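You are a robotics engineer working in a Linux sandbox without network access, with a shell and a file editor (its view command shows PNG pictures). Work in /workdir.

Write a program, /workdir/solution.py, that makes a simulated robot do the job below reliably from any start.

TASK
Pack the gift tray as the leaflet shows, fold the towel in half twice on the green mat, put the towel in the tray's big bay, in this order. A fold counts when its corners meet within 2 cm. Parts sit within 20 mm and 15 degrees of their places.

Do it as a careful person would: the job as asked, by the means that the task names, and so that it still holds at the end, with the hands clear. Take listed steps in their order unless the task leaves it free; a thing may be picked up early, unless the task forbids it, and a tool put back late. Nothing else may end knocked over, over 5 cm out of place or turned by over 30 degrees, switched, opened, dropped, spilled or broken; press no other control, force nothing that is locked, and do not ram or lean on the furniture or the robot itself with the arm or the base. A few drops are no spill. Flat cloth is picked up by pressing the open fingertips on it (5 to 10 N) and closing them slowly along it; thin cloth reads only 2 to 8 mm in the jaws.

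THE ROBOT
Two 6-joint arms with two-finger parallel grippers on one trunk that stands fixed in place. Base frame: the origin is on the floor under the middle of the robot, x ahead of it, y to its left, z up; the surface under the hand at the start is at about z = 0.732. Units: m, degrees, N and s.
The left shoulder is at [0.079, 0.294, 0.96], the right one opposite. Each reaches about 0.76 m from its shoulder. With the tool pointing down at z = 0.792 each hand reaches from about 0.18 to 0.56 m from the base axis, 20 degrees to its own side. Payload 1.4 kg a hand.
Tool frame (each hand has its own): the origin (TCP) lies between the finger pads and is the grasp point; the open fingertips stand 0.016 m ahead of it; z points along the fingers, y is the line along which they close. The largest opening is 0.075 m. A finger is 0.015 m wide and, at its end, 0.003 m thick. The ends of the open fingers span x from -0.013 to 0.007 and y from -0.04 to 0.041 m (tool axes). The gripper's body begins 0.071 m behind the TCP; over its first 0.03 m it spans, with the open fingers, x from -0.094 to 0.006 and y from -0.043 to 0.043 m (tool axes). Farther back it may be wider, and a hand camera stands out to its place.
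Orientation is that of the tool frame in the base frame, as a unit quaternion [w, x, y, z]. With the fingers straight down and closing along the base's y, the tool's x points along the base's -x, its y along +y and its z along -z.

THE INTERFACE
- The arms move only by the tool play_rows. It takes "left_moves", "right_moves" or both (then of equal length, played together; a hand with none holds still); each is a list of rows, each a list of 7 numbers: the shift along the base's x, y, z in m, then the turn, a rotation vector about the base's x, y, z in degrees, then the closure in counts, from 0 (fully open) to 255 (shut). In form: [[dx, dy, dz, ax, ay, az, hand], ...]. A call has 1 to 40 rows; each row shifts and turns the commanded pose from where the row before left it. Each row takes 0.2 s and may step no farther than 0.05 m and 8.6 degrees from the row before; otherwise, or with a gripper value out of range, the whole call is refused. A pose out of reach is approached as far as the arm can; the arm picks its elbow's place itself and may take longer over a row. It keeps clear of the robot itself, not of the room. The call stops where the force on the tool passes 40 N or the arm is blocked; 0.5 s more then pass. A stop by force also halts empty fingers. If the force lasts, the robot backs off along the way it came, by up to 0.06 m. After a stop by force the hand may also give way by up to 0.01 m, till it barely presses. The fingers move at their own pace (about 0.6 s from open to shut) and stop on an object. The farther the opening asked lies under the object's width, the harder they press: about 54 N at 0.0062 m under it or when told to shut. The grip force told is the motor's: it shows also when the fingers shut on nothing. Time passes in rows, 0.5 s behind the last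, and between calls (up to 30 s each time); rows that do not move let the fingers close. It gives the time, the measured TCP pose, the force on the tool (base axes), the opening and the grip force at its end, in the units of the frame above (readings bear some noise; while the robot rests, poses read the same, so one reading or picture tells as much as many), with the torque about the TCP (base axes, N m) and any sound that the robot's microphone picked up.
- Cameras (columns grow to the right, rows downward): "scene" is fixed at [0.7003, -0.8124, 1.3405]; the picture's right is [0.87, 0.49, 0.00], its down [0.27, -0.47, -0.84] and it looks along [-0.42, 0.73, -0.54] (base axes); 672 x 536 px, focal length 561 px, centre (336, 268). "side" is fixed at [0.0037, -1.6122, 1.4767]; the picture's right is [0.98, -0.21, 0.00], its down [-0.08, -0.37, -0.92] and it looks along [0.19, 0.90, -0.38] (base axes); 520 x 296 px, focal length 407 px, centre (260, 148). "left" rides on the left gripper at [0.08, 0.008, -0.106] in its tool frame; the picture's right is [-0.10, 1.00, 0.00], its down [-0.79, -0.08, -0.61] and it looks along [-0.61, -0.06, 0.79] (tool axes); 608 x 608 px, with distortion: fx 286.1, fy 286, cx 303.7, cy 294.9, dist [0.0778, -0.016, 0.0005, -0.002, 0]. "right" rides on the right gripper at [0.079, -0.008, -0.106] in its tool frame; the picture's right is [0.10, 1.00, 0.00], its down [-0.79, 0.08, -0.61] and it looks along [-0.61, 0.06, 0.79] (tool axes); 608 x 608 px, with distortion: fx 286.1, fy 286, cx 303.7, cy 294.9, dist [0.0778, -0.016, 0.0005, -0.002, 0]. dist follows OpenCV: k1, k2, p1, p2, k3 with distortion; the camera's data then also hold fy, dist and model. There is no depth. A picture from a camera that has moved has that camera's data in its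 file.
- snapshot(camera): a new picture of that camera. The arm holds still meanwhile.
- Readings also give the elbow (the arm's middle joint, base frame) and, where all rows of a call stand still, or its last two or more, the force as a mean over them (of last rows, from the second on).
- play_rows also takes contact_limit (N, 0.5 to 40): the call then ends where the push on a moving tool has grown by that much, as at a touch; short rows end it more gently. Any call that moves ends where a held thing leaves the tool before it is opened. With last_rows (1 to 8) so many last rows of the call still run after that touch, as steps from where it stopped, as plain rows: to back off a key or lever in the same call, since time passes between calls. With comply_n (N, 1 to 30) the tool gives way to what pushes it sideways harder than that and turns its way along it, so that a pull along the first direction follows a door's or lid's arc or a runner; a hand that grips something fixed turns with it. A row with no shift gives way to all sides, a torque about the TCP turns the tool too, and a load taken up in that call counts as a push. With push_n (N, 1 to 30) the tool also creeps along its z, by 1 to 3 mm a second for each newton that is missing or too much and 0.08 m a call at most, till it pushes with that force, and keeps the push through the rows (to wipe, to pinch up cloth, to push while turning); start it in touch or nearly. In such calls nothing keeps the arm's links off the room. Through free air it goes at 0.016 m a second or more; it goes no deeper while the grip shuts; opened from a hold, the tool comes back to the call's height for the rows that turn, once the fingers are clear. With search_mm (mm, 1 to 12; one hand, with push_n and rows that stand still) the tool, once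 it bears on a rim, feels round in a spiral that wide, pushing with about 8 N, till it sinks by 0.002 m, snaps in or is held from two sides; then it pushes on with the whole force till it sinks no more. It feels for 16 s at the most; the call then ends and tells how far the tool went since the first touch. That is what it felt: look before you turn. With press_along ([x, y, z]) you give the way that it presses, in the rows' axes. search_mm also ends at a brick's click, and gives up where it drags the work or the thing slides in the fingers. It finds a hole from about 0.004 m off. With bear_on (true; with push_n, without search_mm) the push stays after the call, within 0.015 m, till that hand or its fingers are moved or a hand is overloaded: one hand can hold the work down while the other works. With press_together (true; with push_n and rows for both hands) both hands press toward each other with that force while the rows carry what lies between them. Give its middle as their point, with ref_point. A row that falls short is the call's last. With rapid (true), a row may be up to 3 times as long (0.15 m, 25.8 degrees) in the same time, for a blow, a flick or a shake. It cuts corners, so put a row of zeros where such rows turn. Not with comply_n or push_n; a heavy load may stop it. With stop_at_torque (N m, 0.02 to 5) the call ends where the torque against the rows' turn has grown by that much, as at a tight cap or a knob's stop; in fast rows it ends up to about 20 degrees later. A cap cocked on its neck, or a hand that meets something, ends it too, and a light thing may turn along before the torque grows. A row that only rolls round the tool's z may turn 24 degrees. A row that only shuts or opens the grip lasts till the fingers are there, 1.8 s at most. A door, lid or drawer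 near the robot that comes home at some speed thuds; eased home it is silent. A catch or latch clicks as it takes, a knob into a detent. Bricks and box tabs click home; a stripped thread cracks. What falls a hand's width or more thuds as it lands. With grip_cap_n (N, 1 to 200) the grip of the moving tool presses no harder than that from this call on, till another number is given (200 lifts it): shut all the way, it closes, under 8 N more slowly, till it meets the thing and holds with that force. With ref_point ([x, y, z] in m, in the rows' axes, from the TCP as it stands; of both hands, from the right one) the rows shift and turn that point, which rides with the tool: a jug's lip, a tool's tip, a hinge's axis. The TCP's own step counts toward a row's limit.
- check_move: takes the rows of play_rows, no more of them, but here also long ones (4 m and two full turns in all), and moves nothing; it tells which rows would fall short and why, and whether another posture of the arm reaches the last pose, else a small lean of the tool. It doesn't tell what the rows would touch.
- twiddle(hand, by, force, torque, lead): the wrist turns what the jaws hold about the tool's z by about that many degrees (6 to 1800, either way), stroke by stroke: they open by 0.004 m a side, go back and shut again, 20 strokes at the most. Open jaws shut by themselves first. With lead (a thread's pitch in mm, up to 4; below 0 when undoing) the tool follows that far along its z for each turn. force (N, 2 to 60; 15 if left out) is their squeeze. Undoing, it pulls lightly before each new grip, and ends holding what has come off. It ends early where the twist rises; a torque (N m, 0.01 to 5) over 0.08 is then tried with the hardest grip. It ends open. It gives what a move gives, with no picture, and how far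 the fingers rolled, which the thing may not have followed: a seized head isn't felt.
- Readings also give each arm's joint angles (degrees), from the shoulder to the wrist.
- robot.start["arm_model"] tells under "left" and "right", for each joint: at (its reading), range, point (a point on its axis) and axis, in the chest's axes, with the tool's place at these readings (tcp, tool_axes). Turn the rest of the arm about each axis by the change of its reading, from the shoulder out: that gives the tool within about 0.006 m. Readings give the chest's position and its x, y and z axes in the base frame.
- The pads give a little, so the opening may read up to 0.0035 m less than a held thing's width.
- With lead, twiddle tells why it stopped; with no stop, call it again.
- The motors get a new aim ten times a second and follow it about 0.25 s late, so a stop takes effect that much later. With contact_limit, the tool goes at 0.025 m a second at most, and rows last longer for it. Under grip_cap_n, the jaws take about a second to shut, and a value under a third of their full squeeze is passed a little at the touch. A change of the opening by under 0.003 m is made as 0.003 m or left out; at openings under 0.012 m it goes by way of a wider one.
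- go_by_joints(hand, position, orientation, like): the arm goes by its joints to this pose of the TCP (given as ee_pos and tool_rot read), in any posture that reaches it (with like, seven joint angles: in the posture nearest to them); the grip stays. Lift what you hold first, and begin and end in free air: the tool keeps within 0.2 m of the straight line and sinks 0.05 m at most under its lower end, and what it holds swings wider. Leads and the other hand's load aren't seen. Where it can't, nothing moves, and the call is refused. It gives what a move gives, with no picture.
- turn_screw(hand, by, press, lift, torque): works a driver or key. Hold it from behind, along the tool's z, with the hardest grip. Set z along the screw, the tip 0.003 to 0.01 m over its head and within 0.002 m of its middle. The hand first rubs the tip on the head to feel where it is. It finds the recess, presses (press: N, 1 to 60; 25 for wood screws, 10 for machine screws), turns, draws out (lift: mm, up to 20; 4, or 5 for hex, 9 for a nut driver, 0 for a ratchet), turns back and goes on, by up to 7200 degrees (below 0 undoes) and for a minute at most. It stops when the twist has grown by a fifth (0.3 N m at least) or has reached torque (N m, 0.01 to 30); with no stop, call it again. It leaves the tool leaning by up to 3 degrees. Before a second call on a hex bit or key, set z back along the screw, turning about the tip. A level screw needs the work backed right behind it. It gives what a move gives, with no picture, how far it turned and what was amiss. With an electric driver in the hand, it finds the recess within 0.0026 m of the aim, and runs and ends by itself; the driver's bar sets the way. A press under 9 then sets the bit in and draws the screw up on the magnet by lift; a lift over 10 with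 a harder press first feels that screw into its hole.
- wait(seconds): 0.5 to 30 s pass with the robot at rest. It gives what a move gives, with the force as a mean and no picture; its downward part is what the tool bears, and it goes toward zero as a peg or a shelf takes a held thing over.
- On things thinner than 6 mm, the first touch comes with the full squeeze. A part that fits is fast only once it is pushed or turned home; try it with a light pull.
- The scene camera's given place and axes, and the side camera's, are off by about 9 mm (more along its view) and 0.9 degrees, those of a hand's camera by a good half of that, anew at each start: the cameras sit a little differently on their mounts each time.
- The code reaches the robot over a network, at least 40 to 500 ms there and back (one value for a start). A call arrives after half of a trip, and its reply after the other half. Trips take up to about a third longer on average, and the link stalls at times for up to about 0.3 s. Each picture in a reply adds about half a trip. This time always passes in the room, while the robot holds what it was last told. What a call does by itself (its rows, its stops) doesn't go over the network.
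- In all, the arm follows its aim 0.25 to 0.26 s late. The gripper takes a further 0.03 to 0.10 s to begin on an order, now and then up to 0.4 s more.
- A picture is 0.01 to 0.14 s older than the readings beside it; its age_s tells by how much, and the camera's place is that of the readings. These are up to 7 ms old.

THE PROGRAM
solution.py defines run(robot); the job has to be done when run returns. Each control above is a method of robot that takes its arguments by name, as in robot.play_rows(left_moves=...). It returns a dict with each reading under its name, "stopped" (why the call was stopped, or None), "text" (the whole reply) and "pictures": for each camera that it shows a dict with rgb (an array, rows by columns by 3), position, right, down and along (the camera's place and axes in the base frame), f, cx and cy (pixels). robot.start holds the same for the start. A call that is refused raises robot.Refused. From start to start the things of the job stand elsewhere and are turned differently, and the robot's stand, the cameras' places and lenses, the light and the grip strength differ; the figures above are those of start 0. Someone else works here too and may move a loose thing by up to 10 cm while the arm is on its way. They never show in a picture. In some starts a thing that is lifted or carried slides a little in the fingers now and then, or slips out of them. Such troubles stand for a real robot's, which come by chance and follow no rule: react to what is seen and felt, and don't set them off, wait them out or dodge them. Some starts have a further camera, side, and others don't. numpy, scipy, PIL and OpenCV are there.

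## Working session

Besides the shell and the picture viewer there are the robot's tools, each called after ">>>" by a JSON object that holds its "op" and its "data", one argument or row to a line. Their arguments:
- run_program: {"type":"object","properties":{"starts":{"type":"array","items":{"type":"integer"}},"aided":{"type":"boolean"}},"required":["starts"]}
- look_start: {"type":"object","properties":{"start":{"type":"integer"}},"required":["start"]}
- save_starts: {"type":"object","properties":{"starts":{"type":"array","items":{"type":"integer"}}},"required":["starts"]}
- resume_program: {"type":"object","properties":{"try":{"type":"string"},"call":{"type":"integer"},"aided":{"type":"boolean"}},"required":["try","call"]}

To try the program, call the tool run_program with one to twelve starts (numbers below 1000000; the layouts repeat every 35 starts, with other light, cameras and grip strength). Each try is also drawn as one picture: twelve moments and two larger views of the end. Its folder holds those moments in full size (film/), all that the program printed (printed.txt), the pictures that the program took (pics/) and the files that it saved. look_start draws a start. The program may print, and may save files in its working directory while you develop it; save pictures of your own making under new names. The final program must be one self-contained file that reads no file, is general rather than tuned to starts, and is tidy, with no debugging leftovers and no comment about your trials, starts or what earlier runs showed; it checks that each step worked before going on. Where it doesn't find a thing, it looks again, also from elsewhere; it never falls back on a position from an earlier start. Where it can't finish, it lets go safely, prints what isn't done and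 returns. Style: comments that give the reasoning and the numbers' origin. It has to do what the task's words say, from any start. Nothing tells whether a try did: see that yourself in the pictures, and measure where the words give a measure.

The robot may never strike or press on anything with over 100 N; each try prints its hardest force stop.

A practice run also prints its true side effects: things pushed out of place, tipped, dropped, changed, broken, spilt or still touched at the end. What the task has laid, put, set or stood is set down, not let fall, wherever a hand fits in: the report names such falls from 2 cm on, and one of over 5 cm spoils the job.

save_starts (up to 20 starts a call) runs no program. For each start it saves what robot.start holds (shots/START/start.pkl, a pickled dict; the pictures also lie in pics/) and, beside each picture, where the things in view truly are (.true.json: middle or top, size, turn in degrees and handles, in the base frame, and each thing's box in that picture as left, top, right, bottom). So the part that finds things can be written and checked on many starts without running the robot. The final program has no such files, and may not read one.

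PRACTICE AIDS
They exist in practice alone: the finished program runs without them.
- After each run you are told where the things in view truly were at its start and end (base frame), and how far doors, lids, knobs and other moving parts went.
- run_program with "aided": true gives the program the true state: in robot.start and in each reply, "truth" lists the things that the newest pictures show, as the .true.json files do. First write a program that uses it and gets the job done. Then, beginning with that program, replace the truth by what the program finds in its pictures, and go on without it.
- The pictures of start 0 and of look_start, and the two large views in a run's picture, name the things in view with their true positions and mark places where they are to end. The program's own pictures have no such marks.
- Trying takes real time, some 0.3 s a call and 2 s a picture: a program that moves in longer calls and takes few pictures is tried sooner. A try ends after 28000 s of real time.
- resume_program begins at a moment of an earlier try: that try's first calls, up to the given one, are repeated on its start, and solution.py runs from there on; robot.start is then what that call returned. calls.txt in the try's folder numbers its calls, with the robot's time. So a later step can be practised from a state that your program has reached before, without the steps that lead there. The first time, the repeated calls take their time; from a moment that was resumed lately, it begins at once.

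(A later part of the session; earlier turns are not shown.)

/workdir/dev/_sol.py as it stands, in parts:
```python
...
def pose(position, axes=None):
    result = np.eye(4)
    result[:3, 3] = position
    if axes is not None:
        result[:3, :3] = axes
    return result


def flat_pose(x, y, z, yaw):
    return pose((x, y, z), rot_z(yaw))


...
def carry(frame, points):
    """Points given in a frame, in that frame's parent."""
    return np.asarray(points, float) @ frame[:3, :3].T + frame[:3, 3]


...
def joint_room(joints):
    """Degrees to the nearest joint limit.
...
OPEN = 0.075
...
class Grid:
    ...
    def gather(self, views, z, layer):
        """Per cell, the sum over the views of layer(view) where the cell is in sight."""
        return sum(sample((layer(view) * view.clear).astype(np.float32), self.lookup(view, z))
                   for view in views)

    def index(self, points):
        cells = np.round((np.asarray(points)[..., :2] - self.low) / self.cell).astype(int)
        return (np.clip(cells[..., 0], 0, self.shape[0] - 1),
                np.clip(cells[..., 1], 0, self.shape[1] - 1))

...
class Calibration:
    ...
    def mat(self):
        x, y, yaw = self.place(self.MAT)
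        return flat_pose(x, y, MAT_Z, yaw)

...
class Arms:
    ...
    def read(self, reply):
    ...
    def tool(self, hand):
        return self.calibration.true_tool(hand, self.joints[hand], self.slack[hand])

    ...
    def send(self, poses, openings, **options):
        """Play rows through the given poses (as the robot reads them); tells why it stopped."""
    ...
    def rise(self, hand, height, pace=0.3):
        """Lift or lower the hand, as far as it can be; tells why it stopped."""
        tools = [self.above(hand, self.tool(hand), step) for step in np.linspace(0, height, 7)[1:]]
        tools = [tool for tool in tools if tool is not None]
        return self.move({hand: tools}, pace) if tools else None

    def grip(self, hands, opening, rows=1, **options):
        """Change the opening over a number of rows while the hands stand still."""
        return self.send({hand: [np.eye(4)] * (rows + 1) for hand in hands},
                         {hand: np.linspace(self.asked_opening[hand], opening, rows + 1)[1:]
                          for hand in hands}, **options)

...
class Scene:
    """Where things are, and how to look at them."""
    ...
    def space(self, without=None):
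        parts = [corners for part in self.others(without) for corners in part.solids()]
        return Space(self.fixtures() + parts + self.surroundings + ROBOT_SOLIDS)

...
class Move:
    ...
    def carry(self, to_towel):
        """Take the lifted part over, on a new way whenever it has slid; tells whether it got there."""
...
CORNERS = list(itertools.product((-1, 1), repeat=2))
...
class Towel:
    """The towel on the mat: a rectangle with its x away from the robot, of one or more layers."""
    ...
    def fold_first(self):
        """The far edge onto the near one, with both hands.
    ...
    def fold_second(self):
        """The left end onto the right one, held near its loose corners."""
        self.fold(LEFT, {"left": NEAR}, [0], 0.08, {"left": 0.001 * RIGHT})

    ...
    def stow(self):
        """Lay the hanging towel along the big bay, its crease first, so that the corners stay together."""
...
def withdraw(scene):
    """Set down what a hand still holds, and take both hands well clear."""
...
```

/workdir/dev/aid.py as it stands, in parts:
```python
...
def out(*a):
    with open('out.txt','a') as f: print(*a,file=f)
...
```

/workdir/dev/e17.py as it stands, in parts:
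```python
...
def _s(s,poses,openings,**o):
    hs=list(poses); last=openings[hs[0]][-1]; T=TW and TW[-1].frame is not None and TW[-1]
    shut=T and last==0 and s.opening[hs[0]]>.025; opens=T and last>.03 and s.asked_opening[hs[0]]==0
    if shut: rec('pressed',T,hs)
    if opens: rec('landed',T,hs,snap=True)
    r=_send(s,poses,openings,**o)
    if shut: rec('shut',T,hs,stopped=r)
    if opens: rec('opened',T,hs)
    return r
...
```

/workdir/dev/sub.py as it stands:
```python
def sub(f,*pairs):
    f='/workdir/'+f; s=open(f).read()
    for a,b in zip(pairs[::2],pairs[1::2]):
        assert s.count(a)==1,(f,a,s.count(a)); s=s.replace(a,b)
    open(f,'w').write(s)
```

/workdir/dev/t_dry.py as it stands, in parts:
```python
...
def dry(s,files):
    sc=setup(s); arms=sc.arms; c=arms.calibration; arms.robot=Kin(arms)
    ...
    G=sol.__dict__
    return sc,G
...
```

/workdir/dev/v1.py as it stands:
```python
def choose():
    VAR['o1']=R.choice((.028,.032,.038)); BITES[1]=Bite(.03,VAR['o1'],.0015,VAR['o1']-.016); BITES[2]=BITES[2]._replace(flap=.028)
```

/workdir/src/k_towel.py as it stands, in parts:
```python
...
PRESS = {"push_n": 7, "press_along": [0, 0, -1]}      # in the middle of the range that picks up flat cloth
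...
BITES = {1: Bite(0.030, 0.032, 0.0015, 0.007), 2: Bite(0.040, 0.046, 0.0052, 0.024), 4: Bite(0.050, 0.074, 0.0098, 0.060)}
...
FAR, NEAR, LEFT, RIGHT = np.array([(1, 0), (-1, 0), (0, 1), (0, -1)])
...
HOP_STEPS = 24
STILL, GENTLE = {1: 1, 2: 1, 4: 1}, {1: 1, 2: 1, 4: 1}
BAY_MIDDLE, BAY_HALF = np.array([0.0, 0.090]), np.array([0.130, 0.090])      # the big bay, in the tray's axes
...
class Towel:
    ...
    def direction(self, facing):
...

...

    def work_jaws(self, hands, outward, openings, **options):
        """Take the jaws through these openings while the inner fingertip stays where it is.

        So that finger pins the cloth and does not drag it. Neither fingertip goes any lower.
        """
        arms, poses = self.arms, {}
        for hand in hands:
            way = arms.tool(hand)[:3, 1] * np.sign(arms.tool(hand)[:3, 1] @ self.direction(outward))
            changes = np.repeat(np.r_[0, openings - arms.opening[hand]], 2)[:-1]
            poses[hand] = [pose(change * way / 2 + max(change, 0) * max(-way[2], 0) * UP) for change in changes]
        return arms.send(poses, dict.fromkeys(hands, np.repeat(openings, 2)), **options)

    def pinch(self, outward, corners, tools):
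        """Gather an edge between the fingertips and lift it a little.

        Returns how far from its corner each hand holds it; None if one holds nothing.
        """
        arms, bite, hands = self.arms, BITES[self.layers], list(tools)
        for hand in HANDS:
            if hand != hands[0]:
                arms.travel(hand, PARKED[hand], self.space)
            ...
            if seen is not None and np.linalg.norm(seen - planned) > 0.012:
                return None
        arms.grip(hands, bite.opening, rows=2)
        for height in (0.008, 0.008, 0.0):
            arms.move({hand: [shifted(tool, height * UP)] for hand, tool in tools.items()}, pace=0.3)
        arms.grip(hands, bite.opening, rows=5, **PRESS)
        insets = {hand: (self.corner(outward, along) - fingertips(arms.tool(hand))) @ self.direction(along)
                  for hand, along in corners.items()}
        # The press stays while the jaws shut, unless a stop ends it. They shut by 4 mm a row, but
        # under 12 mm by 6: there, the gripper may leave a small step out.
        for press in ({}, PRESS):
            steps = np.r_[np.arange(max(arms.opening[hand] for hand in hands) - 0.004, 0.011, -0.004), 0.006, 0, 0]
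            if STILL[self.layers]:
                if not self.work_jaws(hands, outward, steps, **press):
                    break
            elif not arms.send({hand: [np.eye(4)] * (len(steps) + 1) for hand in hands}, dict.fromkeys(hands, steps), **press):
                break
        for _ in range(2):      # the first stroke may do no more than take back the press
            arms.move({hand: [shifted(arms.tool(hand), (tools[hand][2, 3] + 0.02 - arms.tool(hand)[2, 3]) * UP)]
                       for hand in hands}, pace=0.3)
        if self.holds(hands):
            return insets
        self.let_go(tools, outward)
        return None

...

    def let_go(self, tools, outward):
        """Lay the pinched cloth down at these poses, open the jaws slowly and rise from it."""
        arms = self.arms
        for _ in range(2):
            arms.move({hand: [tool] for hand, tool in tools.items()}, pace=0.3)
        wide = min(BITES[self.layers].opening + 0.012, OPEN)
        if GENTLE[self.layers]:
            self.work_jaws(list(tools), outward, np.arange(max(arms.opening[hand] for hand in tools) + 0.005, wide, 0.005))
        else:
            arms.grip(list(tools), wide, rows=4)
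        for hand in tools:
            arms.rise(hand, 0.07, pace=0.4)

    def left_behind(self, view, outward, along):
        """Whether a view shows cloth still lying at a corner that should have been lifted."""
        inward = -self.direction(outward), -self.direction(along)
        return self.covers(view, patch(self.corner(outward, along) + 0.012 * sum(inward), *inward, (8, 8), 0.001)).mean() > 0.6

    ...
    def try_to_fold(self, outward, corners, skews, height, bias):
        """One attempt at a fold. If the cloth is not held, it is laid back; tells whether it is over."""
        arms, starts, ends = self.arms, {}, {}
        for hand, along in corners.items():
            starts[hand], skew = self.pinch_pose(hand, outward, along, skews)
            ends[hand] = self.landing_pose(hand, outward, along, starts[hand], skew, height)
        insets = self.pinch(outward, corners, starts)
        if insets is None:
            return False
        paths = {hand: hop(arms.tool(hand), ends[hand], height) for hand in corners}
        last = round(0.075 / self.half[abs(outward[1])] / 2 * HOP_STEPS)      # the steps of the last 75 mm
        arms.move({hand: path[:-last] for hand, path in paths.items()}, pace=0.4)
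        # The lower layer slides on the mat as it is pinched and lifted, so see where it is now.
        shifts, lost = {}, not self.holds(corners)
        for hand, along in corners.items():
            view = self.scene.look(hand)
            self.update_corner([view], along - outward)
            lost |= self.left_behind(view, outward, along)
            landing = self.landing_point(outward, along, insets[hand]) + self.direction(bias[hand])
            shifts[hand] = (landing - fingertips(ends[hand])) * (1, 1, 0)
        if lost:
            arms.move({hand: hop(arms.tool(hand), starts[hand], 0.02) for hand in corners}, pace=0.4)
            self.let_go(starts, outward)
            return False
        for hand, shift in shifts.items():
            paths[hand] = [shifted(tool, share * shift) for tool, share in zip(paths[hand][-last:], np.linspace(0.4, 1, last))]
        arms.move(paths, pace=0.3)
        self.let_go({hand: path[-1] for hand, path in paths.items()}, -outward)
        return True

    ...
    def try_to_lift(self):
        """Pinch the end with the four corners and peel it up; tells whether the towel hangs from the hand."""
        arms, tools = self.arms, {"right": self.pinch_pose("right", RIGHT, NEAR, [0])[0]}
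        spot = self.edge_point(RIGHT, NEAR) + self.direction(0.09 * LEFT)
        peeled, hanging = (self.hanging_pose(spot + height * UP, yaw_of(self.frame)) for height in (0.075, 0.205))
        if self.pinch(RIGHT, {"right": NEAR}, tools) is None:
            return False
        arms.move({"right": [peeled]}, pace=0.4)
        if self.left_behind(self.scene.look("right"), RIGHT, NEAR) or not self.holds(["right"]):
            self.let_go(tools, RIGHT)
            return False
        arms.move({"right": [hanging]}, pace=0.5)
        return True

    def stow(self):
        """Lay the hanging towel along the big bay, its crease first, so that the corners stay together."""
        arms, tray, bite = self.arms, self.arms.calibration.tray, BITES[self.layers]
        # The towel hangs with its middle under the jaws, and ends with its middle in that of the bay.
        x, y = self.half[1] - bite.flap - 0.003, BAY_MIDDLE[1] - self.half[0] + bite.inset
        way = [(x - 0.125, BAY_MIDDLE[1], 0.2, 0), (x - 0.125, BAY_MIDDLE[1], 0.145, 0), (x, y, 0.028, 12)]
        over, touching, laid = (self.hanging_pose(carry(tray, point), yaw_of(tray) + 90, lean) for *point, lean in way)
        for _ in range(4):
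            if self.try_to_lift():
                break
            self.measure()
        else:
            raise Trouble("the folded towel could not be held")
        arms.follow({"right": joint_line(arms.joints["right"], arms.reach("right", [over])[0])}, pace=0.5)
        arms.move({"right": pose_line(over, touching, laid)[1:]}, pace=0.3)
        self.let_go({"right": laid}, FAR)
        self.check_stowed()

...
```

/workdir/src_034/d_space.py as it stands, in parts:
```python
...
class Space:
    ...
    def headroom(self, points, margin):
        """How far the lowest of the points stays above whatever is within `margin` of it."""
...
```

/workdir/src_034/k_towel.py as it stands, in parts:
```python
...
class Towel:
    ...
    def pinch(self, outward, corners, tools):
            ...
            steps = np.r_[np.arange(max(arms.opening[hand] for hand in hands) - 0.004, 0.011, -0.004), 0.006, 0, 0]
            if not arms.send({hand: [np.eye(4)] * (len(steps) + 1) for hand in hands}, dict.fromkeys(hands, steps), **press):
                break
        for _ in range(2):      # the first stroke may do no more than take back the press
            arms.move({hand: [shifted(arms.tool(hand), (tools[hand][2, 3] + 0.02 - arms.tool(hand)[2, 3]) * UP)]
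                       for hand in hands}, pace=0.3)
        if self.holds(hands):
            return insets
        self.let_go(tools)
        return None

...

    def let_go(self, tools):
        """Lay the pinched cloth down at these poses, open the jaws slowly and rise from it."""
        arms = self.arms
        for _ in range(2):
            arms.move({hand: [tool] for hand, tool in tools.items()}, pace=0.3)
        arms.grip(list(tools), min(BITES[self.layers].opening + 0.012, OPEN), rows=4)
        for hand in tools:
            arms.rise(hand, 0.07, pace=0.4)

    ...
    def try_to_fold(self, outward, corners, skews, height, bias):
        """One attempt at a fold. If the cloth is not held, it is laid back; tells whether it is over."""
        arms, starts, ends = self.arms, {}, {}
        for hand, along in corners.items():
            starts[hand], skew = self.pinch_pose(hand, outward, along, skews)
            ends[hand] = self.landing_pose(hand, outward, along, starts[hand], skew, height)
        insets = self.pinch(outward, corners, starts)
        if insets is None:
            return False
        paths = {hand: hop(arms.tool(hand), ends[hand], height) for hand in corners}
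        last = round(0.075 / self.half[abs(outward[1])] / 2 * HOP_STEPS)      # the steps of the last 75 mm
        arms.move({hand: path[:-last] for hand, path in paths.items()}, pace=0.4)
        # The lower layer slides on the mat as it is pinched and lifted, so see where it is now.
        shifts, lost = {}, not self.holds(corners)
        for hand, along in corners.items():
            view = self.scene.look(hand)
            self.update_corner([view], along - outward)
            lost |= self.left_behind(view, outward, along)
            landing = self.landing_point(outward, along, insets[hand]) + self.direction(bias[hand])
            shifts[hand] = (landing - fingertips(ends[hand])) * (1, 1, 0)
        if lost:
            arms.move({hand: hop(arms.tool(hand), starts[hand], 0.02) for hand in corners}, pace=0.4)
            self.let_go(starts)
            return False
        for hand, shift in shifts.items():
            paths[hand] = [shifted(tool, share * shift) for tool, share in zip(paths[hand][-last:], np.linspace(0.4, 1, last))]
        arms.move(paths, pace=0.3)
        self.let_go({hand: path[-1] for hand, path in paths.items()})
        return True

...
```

```bash
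cd /workdir/dev; cat > t_dry3.py <<'EOF'
from t_dry import *
import traceback
Scene.look=lambda s,h:None; Towel.find_edge=lambda *a:None; Towel.update_corner=lambda *a:None; Towel.left_behind=lambda *a:False; Towel.check_stowed=lambda s:None
def measure(T):
    T.space=T.scene.space()
    if T.layers==1: T.frame=T.arms.calibration.mat@flat_pose(-.003,-.003,0,3.5)
    T.corners={w:carry(T.frame,np.r_[w*T.half,0]) for w in CORNERS}
Towel.measure=measure
_w=Towel.work_jaws
def w(T,hands,outward,openings,**o):
    a={h:joint_room(T.arms.joints[h]) for h in hands}; r=_w(T,hands,outward,openings,**o)
    print(' ',T.layers,'shut' if openings[-1]==0 else 'open',*['%s %.0f>%.0f%s'%(h[0],a[h],joint_room(T.arms.joints[h]),' HIT' if not np.isnan(T.arms.joints[h]).any() and T.arms.headroom(h,T.arms.joints[h],T.space,0.,T.arms.opening[h])<-.01 else '') for h in hands],end=';'); return r
Towel.work_jaws=w
for s in map(int,sys.argv[1:]):
    sc,_=dry(s,[]); T=Towel(sc); print(s,end='')
    try: T.fold_first(); T.fold_second(); T.stow(); withdraw(sc); print('ok')
    except Exception as e: print(e,[f.name for f in traceback.extract_tb(e.__traceback__)])
EOF
python3 t_dry3.py 0 1 2 3 4 5 11 12 18 19 21 23 25 34; cat ../src/d_space.py
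```

```text
0  1 shut r 37>37 l 36>39;  1 open r 23>20 l 31>32;  2 shut l 43>47;  2 open l 38>28 HIT;the left arm finds no free way ['<module>', 'stow', 'try_to_lift', 'pinch', 'travel']
1  1 shut r 25>29 l 15>25;  1 open r 14>11 l 40>39;  2 shut l 45>48;  2 open l 42>34 HIT;the left arm finds no free way ['<module>', 'stow', 'try_to_lift', 'pinch', 'travel']
2  1 shut r 46>52 l 27>32;  1 open r 17>14 HIT l 30>28;  2 shut l 38>41;  2 open l 38>28 HIT;  4 shut r 44>46;  4 open r 22>23;ok
3  1 shut r 12>23 l 33>34;  1 open r 55>52 l 32>32;  2 shut l 36>36;  2 open l 23>17;  4 shut r 59>62;  4 open r 41>36;ok
4  1 shut r 25>29 l 15>25;  1 open r 14>11 l 40>39;  2 shut l 45>48;  2 open l 42>34 HIT;the left arm finds no free way ['<module>', 'stow', 'try_to_lift', 'pinch', 'travel']
5  1 shut r 15>25 l 11>23;  1 open r 42>38 l 24>21;  2 shut l 45>46;  2 open l 12>-180;cannot convert float NaN to integer ['<module>', 'stow', 'try_to_lift', 'pinch', 'travel', 'route', '<genexpr>', '<genexpr>', 'joint_line']
11  1 shut r 32>35 l 41>44;  1 open r 35>32 l 33>33;  2 shut l 37>39;  2 open l 40>29 HIT;  4 shut r 44>48;  4 open r 30>29;ok
12  1 shut r 10>23 l 32>33;  1 open r 48>46 l 9>7;  2 shut l 33>33;  2 open l 23>17;  4 shut r 62>66;  4 open r 33>27;ok
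18  1 shut r 10>22 l 11>22;  1 open r 21>21 l 46>44;  2 shut l 56>60;  2 open l 17>-0 HIT;  4 shut r 55>55;  4 open r 17>14;ok
19  1 shut r 14>24 l 11>23;  1 open r 26>26 l 38>34;  2 shut l 60>62;  2 open l 12>-180;cannot convert float NaN to integer ['<module>', 'stow', 'try_to_lift', 'pinch', 'travel', 'route', '<genexpr>', '<genexpr>', 'joint_line']
21  1 shut r 15>26 l 8>21;  1 open r 17>17 l 45>42;  2 shut l 63>66;  2 open l 8>-180;cannot convert float NaN to integer ['<module>', 'stow', 'try_to_lift', 'pinch', 'travel', 'route', '<genexpr>', '<genexpr>', 'joint_line']
23  1 shut r 8>19 l 10>22;  1 open r 33>34 l 26>25;  2 shut l 58>59;  2 open l 14>-9;the left arm cannot reach where it should go ['<module>', 'fold_second', 'fold', 'try_to_fold', 'let_go', 'rise', 'move']
25  1 shut r 10>22 l 11>22;  1 open r 21>21 l 46>44;  2 shut l 56>60;  2 open l 17>-0 HIT;  4 shut r 55>55;  4 open r 17>14;ok
34  1 shut r 35>38 l 39>42;  1 open r 28>25 l 32>33;  2 shut l 37>40;  2 open l 37>26 HIT;the left arm finds no free way ['<module>', 'stow', 'try_to_lift', 'pinch', 'travel']


# ---------------------------------------------------------------------------------------------
# Free space
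# ---------------------------------------------------------------------------------------------

# The gripper's body and its camera (tool axes), each with 3 mm to spare.
GRIPPER_POINTS = np.vstack([box_surface((-0.097, -0.046, -0.104), (0.009, 0.046, -0.055), 0.018),
                            box_surface((0.065, -0.026, -0.131), (0.105, 0.026, -0.093), 0.014)])
# The wrist's motors and the links are 34 mm in radius at most; balls of 44 mm stand in for them.
LINK_BALL = 0.044 * unit(box_surface((-1, -1, -1), (1, 1, 1), 1.5))


@functools.lru_cache(maxsize=None)
def hand_points(opening):
    """Points on the fingers and the gripper, in the tool frame."""
    levels = np.arange(FINGERTIP_Z, -0.072, -0.003)
    points = [GRIPPER_POINTS]
    for side in (-1, 1):
        corners = finger_points(opening, side).reshape(len(FINGER_Z), -1)
        corners = np.array([np.interp(-levels, -FINGER_Z, column) for column in corners.T])
        corners = corners.T.reshape(-1, 4, 3)
        points += [corners.reshape(-1, 3), corners[::2, :2].mean(1), corners[::2, 2:].mean(1)]
    return np.vstack(points)


def link_points(hand, joints):
    """Points around the forearm and the wrist."""
    tool, points, axes = arm_chain(hand, joints)
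    elbow, pitch, wrist = points[2:5]
    outward = -MIRROR[hand] * axes[4]       # the fifth joint's housing juts out this way
    centres = [elbow + (pitch - elbow) * share for share in (0, 0.25, 0.5, 0.75)]
    centres += [pitch + 0.012 * axes[3], pitch - 0.012 * axes[3], wrist,
                wrist + 0.04 * tool[:3, 2], wrist + 0.075 * outward]
    return (np.array(centres)[:, None] + LINK_BALL).reshape(-1, 3)


FINE_GRID = Grid((0.1, -0.8), (0.9, 0.75), 0.001)
# The platform on which the arms stand, and their feet, as far as the robot keeps clear of them.
ROBOT_SOLIDS = [box_corners((0.0, -0.43, 0.79), (0.165, 0.43, 0.85)),
                box_corners((0.0, 0.24, 0.85), (0.135, 0.36, 1.0)),
                box_corners((0.0, -0.36, 0.85), (0.135, -0.24, 1.0))]
# The tray's floor, its four walls and its two dividers (mm, from the middle of its floor).
TRAY_SOLIDS = [box_corners(low, high) * 1e-3 for low, high in (
    ((-135, -185, -5), (135, 185, 0)),
    ((-135, -185, 0), (-130, 185, 31)), ((130, -185, 0), (135, 185, 31)),
    ((-135, -185, 0), (135, -180, 31)), ((-135, 180, 0), (135, 185, 31)),
    ((-135, -4.5, 0), (135, 0, 31)), ((70, -185, 0), (74, 0, 31)))]
# Another job's things, up to 62 mm high, lie from 5 cm to the right of the tray on.
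NEIGHBOURS = box_corners((-0.2, -0.6, 0), (0.2, -0.235, 0.065))
TOWEL_HALF = np.array([0.131, 0.191])
TOWEL_Z = 0.7365


class Space:
    """The room as a map of heights, with convex solids standing in it."""

    def __init__(self, solids):
        self.heights = np.full(FINE_GRID.shape, TABLE_Z, np.float32)
        for corners in solids:
            low, high = FINE_GRID.index(corners.min(0)), FINE_GRID.index(corners.max(0))
            window = np.s_[low[0]:high[0] + 1, low[1]:high[1] + 1]
            cells = FINE_GRID.points[window]
            covered = np.zeros(cells.shape[:2], np.uint8)
            fill_hull(covered, (corners[:, :2] - cells[0, 0])[:, ::-1] / FINE_GRID.cell, 1)
            faces = spatial.ConvexHull(corners).equations
            faces = faces[faces[:, 2] > 0.1]
            tops = (-(cells @ faces[:, :2].T + faces[:, 3]) / faces[:, 2]).min(-1)
            self.heights[window] = np.maximum(self.heights[window], covered * tops)
        self.widened = {}

    def headroom(self, points, margin):
        """How far the lowest of the points stays above whatever is within `margin` of it."""
        if margin not in self.widened:
            self.widened[margin] = cv2.dilate(self.heights, disc(round(margin / FINE_GRID.cell)))
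        return (points[..., 2] - self.widened[margin][FINE_GRID.index(points)]).min()
```

```bash
cd /workdir/dev; python3 - <<'EOF'
from sub import sub
s=open('/workdir/src/k_towel.py').read()
a=s.index('    def work_jaws'); b=s.index('    def pinch(self, outward, corners, tools)')
s=s[:a]+'''    def gather(self, hands, outward, **options):
        """Shut the jaws step by step while the hands follow their outer fingers; tells why it stopped.

        So the inner fingertip pins the cloth to the mat: dragged along, it would slip on it. The
        steps are 4 mm, but under 12 mm they are 6: there, the gripper may leave a small one out.
        """
        arms, poses = self.arms, {}
        steps = np.r_[np.arange(max(arms.opening[hand] for hand in hands) - 0.004, 0.011, -0.004), 0.006, 0, 0]
        for hand in hands:
            way = arms.tool(hand)[:3, 1] * np.sign(arms.tool(hand)[:3, 1] @ self.direction(outward))
            changes = np.minimum(np.maximum(steps, BITES[self.layers].least) - arms.opening[hand], 0)
            poses[hand] = [pose(STILL[self.layers] * change / 2 * way) for change in np.repeat(np.r_[0, changes], 2)[:-1]]
        return arms.send(poses, dict.fromkeys(hands, np.repeat(steps, 2)), **options)

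'''+s[b:]
a=s.index('        # The press stays while the jaws shut'); b=s.index('        for _ in range(2):      # the first stroke')
s=s[:a]+'''        if self.gather(hands, outward):      # the press stays while the jaws shut, unless a stop ends it
            self.gather(hands, outward, **PRESS)
'''+s[b:]
a=s.index('        wide = min(BITES'); b=s.index('    def left_behind')
s=s[:a]+'''        held = max(arms.opening[hand] for hand in tools)
        for extra, height in GENTLE[self.layers]:
            arms.grip(list(tools), min(held + extra, OPEN), rows=2)
            for hand in tools:
                arms.rise(hand, height)

'''+s[b:]
s=s.replace('let_go(tools, outward)','let_go(tools)').replace('let_go(self, tools, outward)','let_go(self, tools)').replace('let_go(starts, outward)','let_go(starts)').replace('paths.items()}, -outward)','paths.items()})').replace('let_go(tools, RIGHT)','let_go(tools)').replace('laid}, FAR)','laid})')
s=s.replace('STILL, GENTLE = {1: 1, 2: 1, 4: 1}, {1: 1, 2: 1, 4: 1}','STILL, GENTLE = {1: 1, 2: 1, 4: 1}, dict.fromkeys((1, 2, 4), ((0.008, 0.008), (0.024, 0.012), (0.05, 0.05)))')
open('/workdir/src/k_towel.py','w').write(s)
sub('dev/e17.py',"opens=T and last>.03 and s.asked_opening[hs[0]]==0","opens=T and last>0 and s.asked_opening[hs[0]]==0")
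EOF
python3 t_dry2.py 0 1 5 19 21 23 25 34; cd ..; python3 dev/build.py aid.py spy.py e12.py e17.py v1.py; python3 -c "import solution"
```

```text
0 ok 74 2s
1 ok 74 1s
5 ok 74 1s
19 ok 74 1s
21 ok 74 1s
23 ok 74 1s
25 ok 74 1s
34 ok 74 1s
```

>>> {"op": "run_program", "data": {
  "starts": [35,38,45,50,51,56,58,60,64,67],
  "aided": true
}}

```text
start 35: the program ran to its end; ended at 271 s after 141 calls; force stops 0; side effects: none; picture: runs/035_start35/film.png
truly, at the start (base frame, m): blue left-foot slide middle [0.274, 0.331, 0.761], turned 97.0 degrees; blue right-foot slide middle [0.293, 0.207, 0.761], turned -92.0 degrees; soap bar middle [0.547, 0.343, 0.743], turned 80.0 degrees; nail brush middle [0.415, 0.308, 0.743], turned -90.0 degrees; bubble bath middle [0.653, 0.124, 0.766], turned -3.0 degrees; towel middle [0.345, -0.064, 0.735], its own corners [[0.22, -0.267, 0.735], [0.482, -0.25, 0.736], [0.464, 0.131, 0.735], [0.202, 0.115, 0.735]], 100% lying open; green mat top [0.345, -0.065, 0.732], turned -90.0 degrees; tray's big bay top [0.345, -0.4, 0.735], turned -90.0 degrees; leaflet middle [0.66, -0.153, 0.863], turned -82.0 degrees
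truly, at the end (base frame, m): blue left-foot slide middle [0.274, 0.331, 0.761], turned 97.0 degrees; blue right-foot slide middle [0.293, 0.207, 0.761], turned -92.0 degrees; soap bar middle [0.547, 0.343, 0.743], turned 80.0 degrees; nail brush middle [0.415, 0.308, 0.743], turned -90.0 degrees; towel middle [0.347, -0.398, 0.748], its own corners [[0.43, -0.463, 0.738], [0.44, -0.459, 0.743], [0.436, -0.466, 0.748], [0.423, -0.475, 0.759]], 27% lying open; green mat top [0.345, -0.065, 0.732], turned -90.0 degrees; tray's big bay top [0.345, -0.4, 0.735], turned -90.0 degrees; gift tray middle [0.345, -0.49, 0.748], turned -90.0 degrees; small grey right-foot slide middle [0.405, -0.767, 0.761], turned 93.0 degrees

start 38: the program ran to its end; ended at 305 s after 141 calls; force stops 0; side effects: none; picture: runs/035_start38/film.png
truly, at the start (base frame, m): blue left-foot slide middle [0.287, 0.516, 0.761], turned 84.0 degrees; blue right-foot slide middle [0.262, 0.394, 0.761], turned -97.0 degrees; soap bar middle [0.451, 0.461, 0.743], turned -72.0 degrees; nail brush middle [0.482, 0.544, 0.743], turned 82.0 degrees; bubble bath middle [0.586, 0.332, 0.766], turned 44.0 degrees; towel middle [0.345, 0.136, 0.735], its own corners [[0.22, -0.067, 0.735], [0.482, -0.051, 0.736], [0.464, 0.331, 0.735], [0.202, 0.315, 0.735]], 100% lying open; green mat top [0.345, 0.135, 0.732], turned -90.0 degrees; tray's big bay top [0.345, -0.2, 0.735], turned -90.0 degrees; gift tray middle [0.345, -0.29, 0.748], turned -90.0 degrees; leaflet middle [0.669, 0.038, 0.863], turned -99.0 degrees
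truly, at the end (base frame, m): blue left-foot slide middle [0.287, 0.516, 0.761], turned 84.0 degrees; blue right-foot slide middle [0.262, 0.394, 0.761], turned -97.0 degrees; soap bar middle [0.451, 0.461, 0.743], turned -72.0 degrees; nail brush middle [0.482, 0.544, 0.743], turned 82.0 degrees; bubble bath middle [0.586, 0.332, 0.766], turned 44.0 degrees; towel middle [0.341, -0.197, 0.75], its own corners [[0.425, -0.271, 0.738], [0.433, -0.265, 0.743], [0.351, -0.253, 0.776], [0.324, -0.256, 0.777]], 25% lying open; green mat top [0.345, 0.135, 0.732], turned -90.0 degrees; tray's big bay top [0.345, -0.2, 0.735], turned -90.0 degrees; gift tray middle [0.345, -0.29, 0.748], turned -90.0 degrees; small grey right-foot slide middle [0.405, -0.567, 0.761], turned 93.0 degrees; yellow tie head middle [0.289, -0.701, 0.737], turned -101.0 degrees; small yellow left-foot slide middle [0.402, -0.756, 0.762], turned 90.0 degrees

start 45: the program ran to its end; ended at 288 s after 142 calls; force stops 0; side effects: none; picture: runs/035_start45/film.png
truly, at the start (base frame, m): blue left-foot slide middle [0.286, 0.369, 0.761], turned -124.0 degrees; blue right-foot slide middle [0.329, 0.203, 0.761], turned -86.0 degrees; soap bar middle [0.615, 0.219, 0.743], turned -51.0 degrees; nail brush middle [0.439, 0.337, 0.743], turned 28.0 degrees; bubble bath middle [0.596, 0.344, 0.766], turned 105.0 degrees; towel middle [0.395, -0.064, 0.735], its own corners [[0.27, -0.267, 0.735], [0.532, -0.251, 0.736], [0.514, 0.131, 0.735], [0.252, 0.115, 0.735]], 100% lying open; green mat top [0.395, -0.065, 0.732], turned -90.0 degrees; tray's big bay top [0.395, -0.4, 0.735], turned -90.0 degrees
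truly, at the end (base frame, m): blue left-foot slide middle [0.286, 0.369, 0.761], turned -124.0 degrees; blue right-foot slide middle [0.329, 0.203, 0.761], turned -86.0 degrees; soap bar middle [0.615, 0.219, 0.743], turned -51.0 degrees; nail brush middle [0.439, 0.337, 0.743], turned 28.0 degrees; bubble bath middle [0.596, 0.344, 0.766], turned 105.0 degrees; towel middle [0.396, -0.395, 0.747], its own corners [[0.477, -0.471, 0.738], [0.486, -0.46, 0.743], [0.484, -0.46, 0.75], [0.469, -0.474, 0.753]], 27% lying open; green mat top [0.395, -0.065, 0.732], turned -90.0 degrees; tray's big bay top [0.395, -0.4, 0.735], turned -90.0 degrees; gift tray middle [0.395, -0.49, 0.748], turned -90.0 degrees; small grey right-foot slide middle [0.455, -0.767, 0.761], turned 93.0 degrees

start 50: the program ran to its end; ended at 336 s after 140 calls; force stops 0; side effects: none; picture: runs/035_start50/film.png
truly, at the start (base frame, m): blue left-foot slide middle [0.364, 0.379, 0.761], turned 74.0 degrees; blue right-foot slide middle [0.385, 0.25, 0.761], turned -92.0 degrees; soap bar middle [0.551, 0.414, 0.743], turned 110.0 degrees; nail brush middle [0.642, 0.278, 0.743], turned 24.0 degrees; bubble bath middle [0.663, 0.185, 0.766], turned 13.0 degrees; towel middle [0.445, -0.014, 0.735], its own corners [[0.32, -0.217, 0.735], [0.582, -0.201, 0.736], [0.564, 0.181, 0.735], [0.302, 0.165, 0.735]], 100% lying open; green mat top [0.445, -0.015, 0.732], turned -90.0 degrees; tray's big bay top [0.445, -0.35, 0.735], turned -90.0 degrees; gift tray middle [0.445, -0.44, 0.748], turned -90.0 degrees
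truly, at the end (base frame, m): blue left-foot slide middle [0.364, 0.379, 0.761], turned 74.0 degrees; blue right-foot slide middle [0.385, 0.25, 0.761], turned -92.0 degrees; soap bar middle [0.551, 0.414, 0.743], turned 110.0 degrees; nail brush middle [0.642, 0.278, 0.743], turned 24.0 degrees; bubble bath middle [0.663, 0.185, 0.766], turned 13.0 degrees; towel middle [0.443, -0.356, 0.748], its own corners [[0.536, -0.419, 0.738], [0.543, -0.407, 0.744], [0.543, -0.411, 0.75], [0.525, -0.414, 0.757]], 27% lying open; green mat top [0.445, -0.015, 0.732], turned -90.0 degrees; tray's big bay top [0.445, -0.35, 0.735], turned -90.0 degrees; gift tray middle [0.445, -0.44, 0.748], turned -90.0 degrees; small grey right-foot slide middle [0.505, -0.717, 0.761], turned 93.0 degrees

start 51: the program ran to its end; ended at 301 s after 141 calls; force stops 0; side effects: none; picture: runs/035_start51/film.png
truly, at the start (base frame, m): blue left-foot slide middle [0.316, 0.403, 0.761], turned -104.0 degrees; blue right-foot slide middle [0.318, 0.259, 0.761], turned -106.0 degrees; soap bar middle [0.614, 0.405, 0.743], turned -92.0 degrees; nail brush middle [0.495, 0.425, 0.743], turned 44.0 degrees; bubble bath middle [0.68, 0.288, 0.766], turned -63.0 degrees; towel middle [0.395, -0.014, 0.735], its own corners [[0.27, -0.217, 0.735], [0.532, -0.201, 0.736], [0.514, 0.181, 0.735], [0.252, 0.165, 0.735]], 100% lying open; green mat top [0.395, -0.015, 0.732], turned -90.0 degrees; tray's big bay top [0.395, -0.35, 0.735], turned -90.0 degrees
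truly, at the end (base frame, m): blue left-foot slide middle [0.316, 0.403, 0.761], turned -104.0 degrees; blue right-foot slide middle [0.318, 0.259, 0.761], turned -106.0 degrees; soap bar middle [0.614, 0.405, 0.743], turned -92.0 degrees; nail brush middle [0.495, 0.425, 0.743], turned 44.0 degrees; bubble bath middle [0.68, 0.288, 0.766], turned -63.0 degrees; towel middle [0.392, -0.348, 0.748], its own corners [[0.485, -0.409, 0.738], [0.488, -0.414, 0.744], [0.495, -0.403, 0.748], [0.374, -0.377, 0.76]], 26% lying open; green mat top [0.395, -0.015, 0.732], turned -90.0 degrees; tray's big bay top [0.395, -0.35, 0.735], turned -90.0 degrees; gift tray middle [0.395, -0.44, 0.748], turned -90.0 degrees; small grey right-foot slide middle [0.455, -0.717, 0.761], turned 93.0 degrees

start 56: the program ran to its end; ended at 273 s after 113 calls; force stops 0; side effects: none; picture: runs/035_start56/film.png
truly, at the start (base frame, m): blue left-foot slide middle [0.415, 0.349, 0.761], turned 88.0 degrees; blue right-foot slide middle [0.435, 0.25, 0.761], turned -92.0 degrees; soap bar middle [0.756, 0.206, 0.743], turned -59.0 degrees; nail brush middle [0.648, 0.307, 0.743], turned 73.0 degrees; bubble bath middle [0.357, 0.434, 0.766], turned 175.0 degrees; towel middle [0.495, -0.014, 0.735], its own corners [[0.37, -0.217, 0.735], [0.632, -0.2, 0.736], [0.614, 0.181, 0.735], [0.352, 0.165, 0.735]], 100% lying open; green mat top [0.495, -0.015, 0.732], turned -90.0 degrees; tray's big bay top [0.495, -0.35, 0.735], turned -90.0 degrees
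truly, at the end (base frame, m): blue left-foot slide middle [0.415, 0.349, 0.761], turned 88.0 degrees; blue right-foot slide middle [0.435, 0.25, 0.761], turned -92.0 degrees; soap bar middle [0.756, 0.206, 0.743], turned -59.0 degrees; nail brush middle [0.648, 0.307, 0.743], turned 73.0 degrees; bubble bath middle [0.357, 0.434, 0.766], turned 175.0 degrees; towel middle [0.436, -0.129, 0.745], its own corners [[0.383, -0.218, 0.735], [0.378, -0.231, 0.737], [0.373, -0.217, 0.747], [0.394, -0.213, 0.759]], 27% lying open; green mat top [0.495, -0.015, 0.732], turned -90.0 degrees; tray's big bay top [0.495, -0.35, 0.735], turned -90.0 degrees; gift tray middle [0.495, -0.44, 0.748], turned -90.0 degrees; leaflet middle [0.78, -0.223, 0.863], turned -89.0 degrees
<run_path>.Trouble: the right hand cannot carry the towel to the tray

start 58: the program ran to its end; ended at 327 s after 150 calls; force stops 0; side effects: none; picture: runs/035_start58/film.png
truly, at the start (base frame, m): blue left-foot slide middle [0.453, 0.448, 0.761], turned 90.0 degrees; blue right-foot slide middle [0.435, 0.35, 0.761], turned -92.0 degrees; soap bar middle [0.765, 0.276, 0.743], turned 59.0 degrees; nail brush middle [0.647, 0.365, 0.743], turned -54.0 degrees; bubble bath middle [0.51, 0.53, 0.766], turned -95.0 degrees; towel middle [0.495, 0.086, 0.735], its own corners [[0.37, -0.117, 0.735], [0.632, -0.1, 0.736], [0.614, 0.281, 0.735], [0.352, 0.265, 0.735]], 100% lying open; green mat top [0.495, 0.085, 0.732], turned -90.0 degrees; tray's big bay top [0.495, -0.25, 0.735], turned -90.0 degrees; gift tray middle [0.495, -0.34, 0.748], turned -90.0 degrees
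truly, at the end (base frame, m): blue left-foot slide middle [0.453, 0.448, 0.761], turned 90.0 degrees; blue right-foot slide middle [0.435, 0.35, 0.761], turned -92.0 degrees; soap bar middle [0.765, 0.276, 0.743], turned 59.0 degrees; nail brush middle [0.647, 0.365, 0.743], turned -54.0 degrees; bubble bath middle [0.51, 0.53, 0.766], turned -95.0 degrees; towel middle [0.494, -0.253, 0.747], its own corners [[0.588, -0.319, 0.738], [0.602, -0.298, 0.74], [0.577, -0.313, 0.749], [0.572, -0.322, 0.754]], 26% lying open; green mat top [0.495, 0.085, 0.732], turned -90.0 degrees; tray's big bay top [0.495, -0.25, 0.735], turned -90.0 degrees; gift tray middle [0.495, -0.34, 0.748], turned -90.0 degrees; small grey right-foot slide middle [0.555, -0.617, 0.761], turned 93.0 degrees; yellow tie head middle [0.44, -0.751, 0.737], turned -101.0 degrees

start 60: the program ran to its end; ended at 312 s after 143 calls; force stops 0; side effects: none; picture: runs/035_start60/film.png
truly, at the start (base frame, m): blue left-foot slide middle [0.415, 0.348, 0.761], turned 84.0 degrees; blue right-foot slide middle [0.442, 0.204, 0.761], turned -92.0 degrees; soap bar middle [0.669, 0.177, 0.743], turned -6.0 degrees; nail brush middle [0.578, 0.324, 0.743], turned -62.0 degrees; bubble bath middle [0.65, 0.267, 0.766], turned 36.0 degrees; towel middle [0.445, -0.064, 0.735], its own corners [[0.32, -0.267, 0.735], [0.582, -0.251, 0.736], [0.564, 0.131, 0.735], [0.302, 0.115, 0.735]], 100% lying open; green mat top [0.445, -0.065, 0.732], turned -90.0 degrees; tray's big bay top [0.445, -0.4, 0.735], turned -90.0 degrees
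truly, at the end (base frame, m): blue left-foot slide middle [0.415, 0.348, 0.761], turned 84.0 degrees; blue right-foot slide middle [0.442, 0.204, 0.761], turned -92.0 degrees; soap bar middle [0.669, 0.177, 0.743], turned -6.0 degrees; nail brush middle [0.578, 0.324, 0.743], turned -62.0 degrees; bubble bath middle [0.65, 0.267, 0.766], turned 36.0 degrees; towel middle [0.441, -0.402, 0.748], its own corners [[0.519, -0.476, 0.738], [0.525, -0.471, 0.744], [0.539, -0.461, 0.747], [0.516, -0.475, 0.754]], 26% lying open; green mat top [0.445, -0.065, 0.732], turned -90.0 degrees; tray's big bay top [0.445, -0.4, 0.735], turned -90.0 degrees; gift tray middle [0.445, -0.49, 0.748], turned -90.0 degrees

start 64: the program ran to its end; ended at 295 s after 141 calls; force stops 0; side effects: none; picture: runs/035_start64/film.png
truly, at the start (base frame, m): blue left-foot slide middle [0.424, 0.435, 0.761], turned 112.0 degrees; blue right-foot slide middle [0.394, 0.294, 0.761], turned -92.0 degrees; soap bar middle [0.737, 0.288, 0.743], turned -66.0 degrees; nail brush middle [0.568, 0.322, 0.743], turned -164.0 degrees; bubble bath middle [0.645, 0.273, 0.766], turned -135.0 degrees; towel middle [0.445, 0.036, 0.735], its own corners [[0.32, -0.167, 0.735], [0.582, -0.151, 0.736], [0.564, 0.231, 0.735], [0.302, 0.215, 0.735]], 100% lying open; green mat top [0.445, 0.035, 0.732], turned -90.0 degrees; tray's big bay top [0.445, -0.3, 0.735], turned -90.0 degrees; gift tray middle [0.445, -0.39, 0.748], turned -90.0 degrees
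truly, at the end (base frame, m): blue left-foot slide middle [0.424, 0.435, 0.761], turned 112.0 degrees; blue right-foot slide middle [0.394, 0.294, 0.761], turned -92.0 degrees; soap bar middle [0.737, 0.288, 0.743], turned -66.0 degrees; nail brush middle [0.568, 0.322, 0.743], turned -164.0 degrees; bubble bath middle [0.645, 0.273, 0.766], turned -135.0 degrees; towel middle [0.442, -0.301, 0.748], its own corners [[0.532, -0.369, 0.738], [0.545, -0.351, 0.74], [0.532, -0.361, 0.748], [0.526, -0.365, 0.755]], 27% lying open; green mat top [0.445, 0.035, 0.732], turned -90.0 degrees; tray's big bay top [0.445, -0.3, 0.735], turned -90.0 degrees; gift tray middle [0.445, -0.39, 0.748], turned -90.0 degrees; small grey right-foot slide middle [0.505, -0.667, 0.761], turned 93.0 degrees

start 67: the program ran to its end; ended at 321 s after 142 calls; force stops 0; side effects: none; picture: runs/035_start67/film.png
truly, at the start (base frame, m): blue left-foot slide middle [0.323, 0.39, 0.761], turned 100.0 degrees; blue right-foot slide middle [0.396, 0.255, 0.761], turned -96.0 degrees; soap bar middle [0.681, 0.143, 0.743], turned 19.0 degrees; nail brush middle [0.55, 0.306, 0.743], turned 166.0 degrees; bubble bath middle [0.514, 0.416, 0.766], turned 179.0 degrees; towel middle [0.395, -0.014, 0.735], its own corners [[0.27, -0.217, 0.735], [0.532, -0.201, 0.736], [0.514, 0.181, 0.735], [0.252, 0.165, 0.735]], 100% lying open; green mat top [0.395, -0.015, 0.732], turned -90.0 degrees; tray's big bay top [0.395, -0.35, 0.735], turned -90.0 degrees
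truly, at the end (base frame, m): blue left-foot slide middle [0.323, 0.39, 0.761], turned 100.0 degrees; blue right-foot slide middle [0.396, 0.255, 0.761], turned -96.0 degrees; soap bar middle [0.681, 0.143, 0.743], turned 19.0 degrees; nail brush middle [0.55, 0.306, 0.743], turned 166.0 degrees; bubble bath middle [0.514, 0.416, 0.766], turned 179.0 degrees; towel middle [0.398, -0.349, 0.748], its own corners [[0.476, -0.418, 0.738], [0.488, -0.416, 0.74], [0.492, -0.412, 0.744], [0.479, -0.414, 0.76]], 27% lying open; green mat top [0.395, -0.015, 0.732], turned -90.0 degrees; tray's big bay top [0.395, -0.35, 0.735], turned -90.0 degrees; gift tray middle [0.395, -0.44, 0.748], turned -90.0 degrees; small grey right-foot slide middle [0.455, -0.717, 0.761], turned 93.0 degrees; leaflet middle [0.667, -0.337, 0.863], turned -91.0 degrees
```

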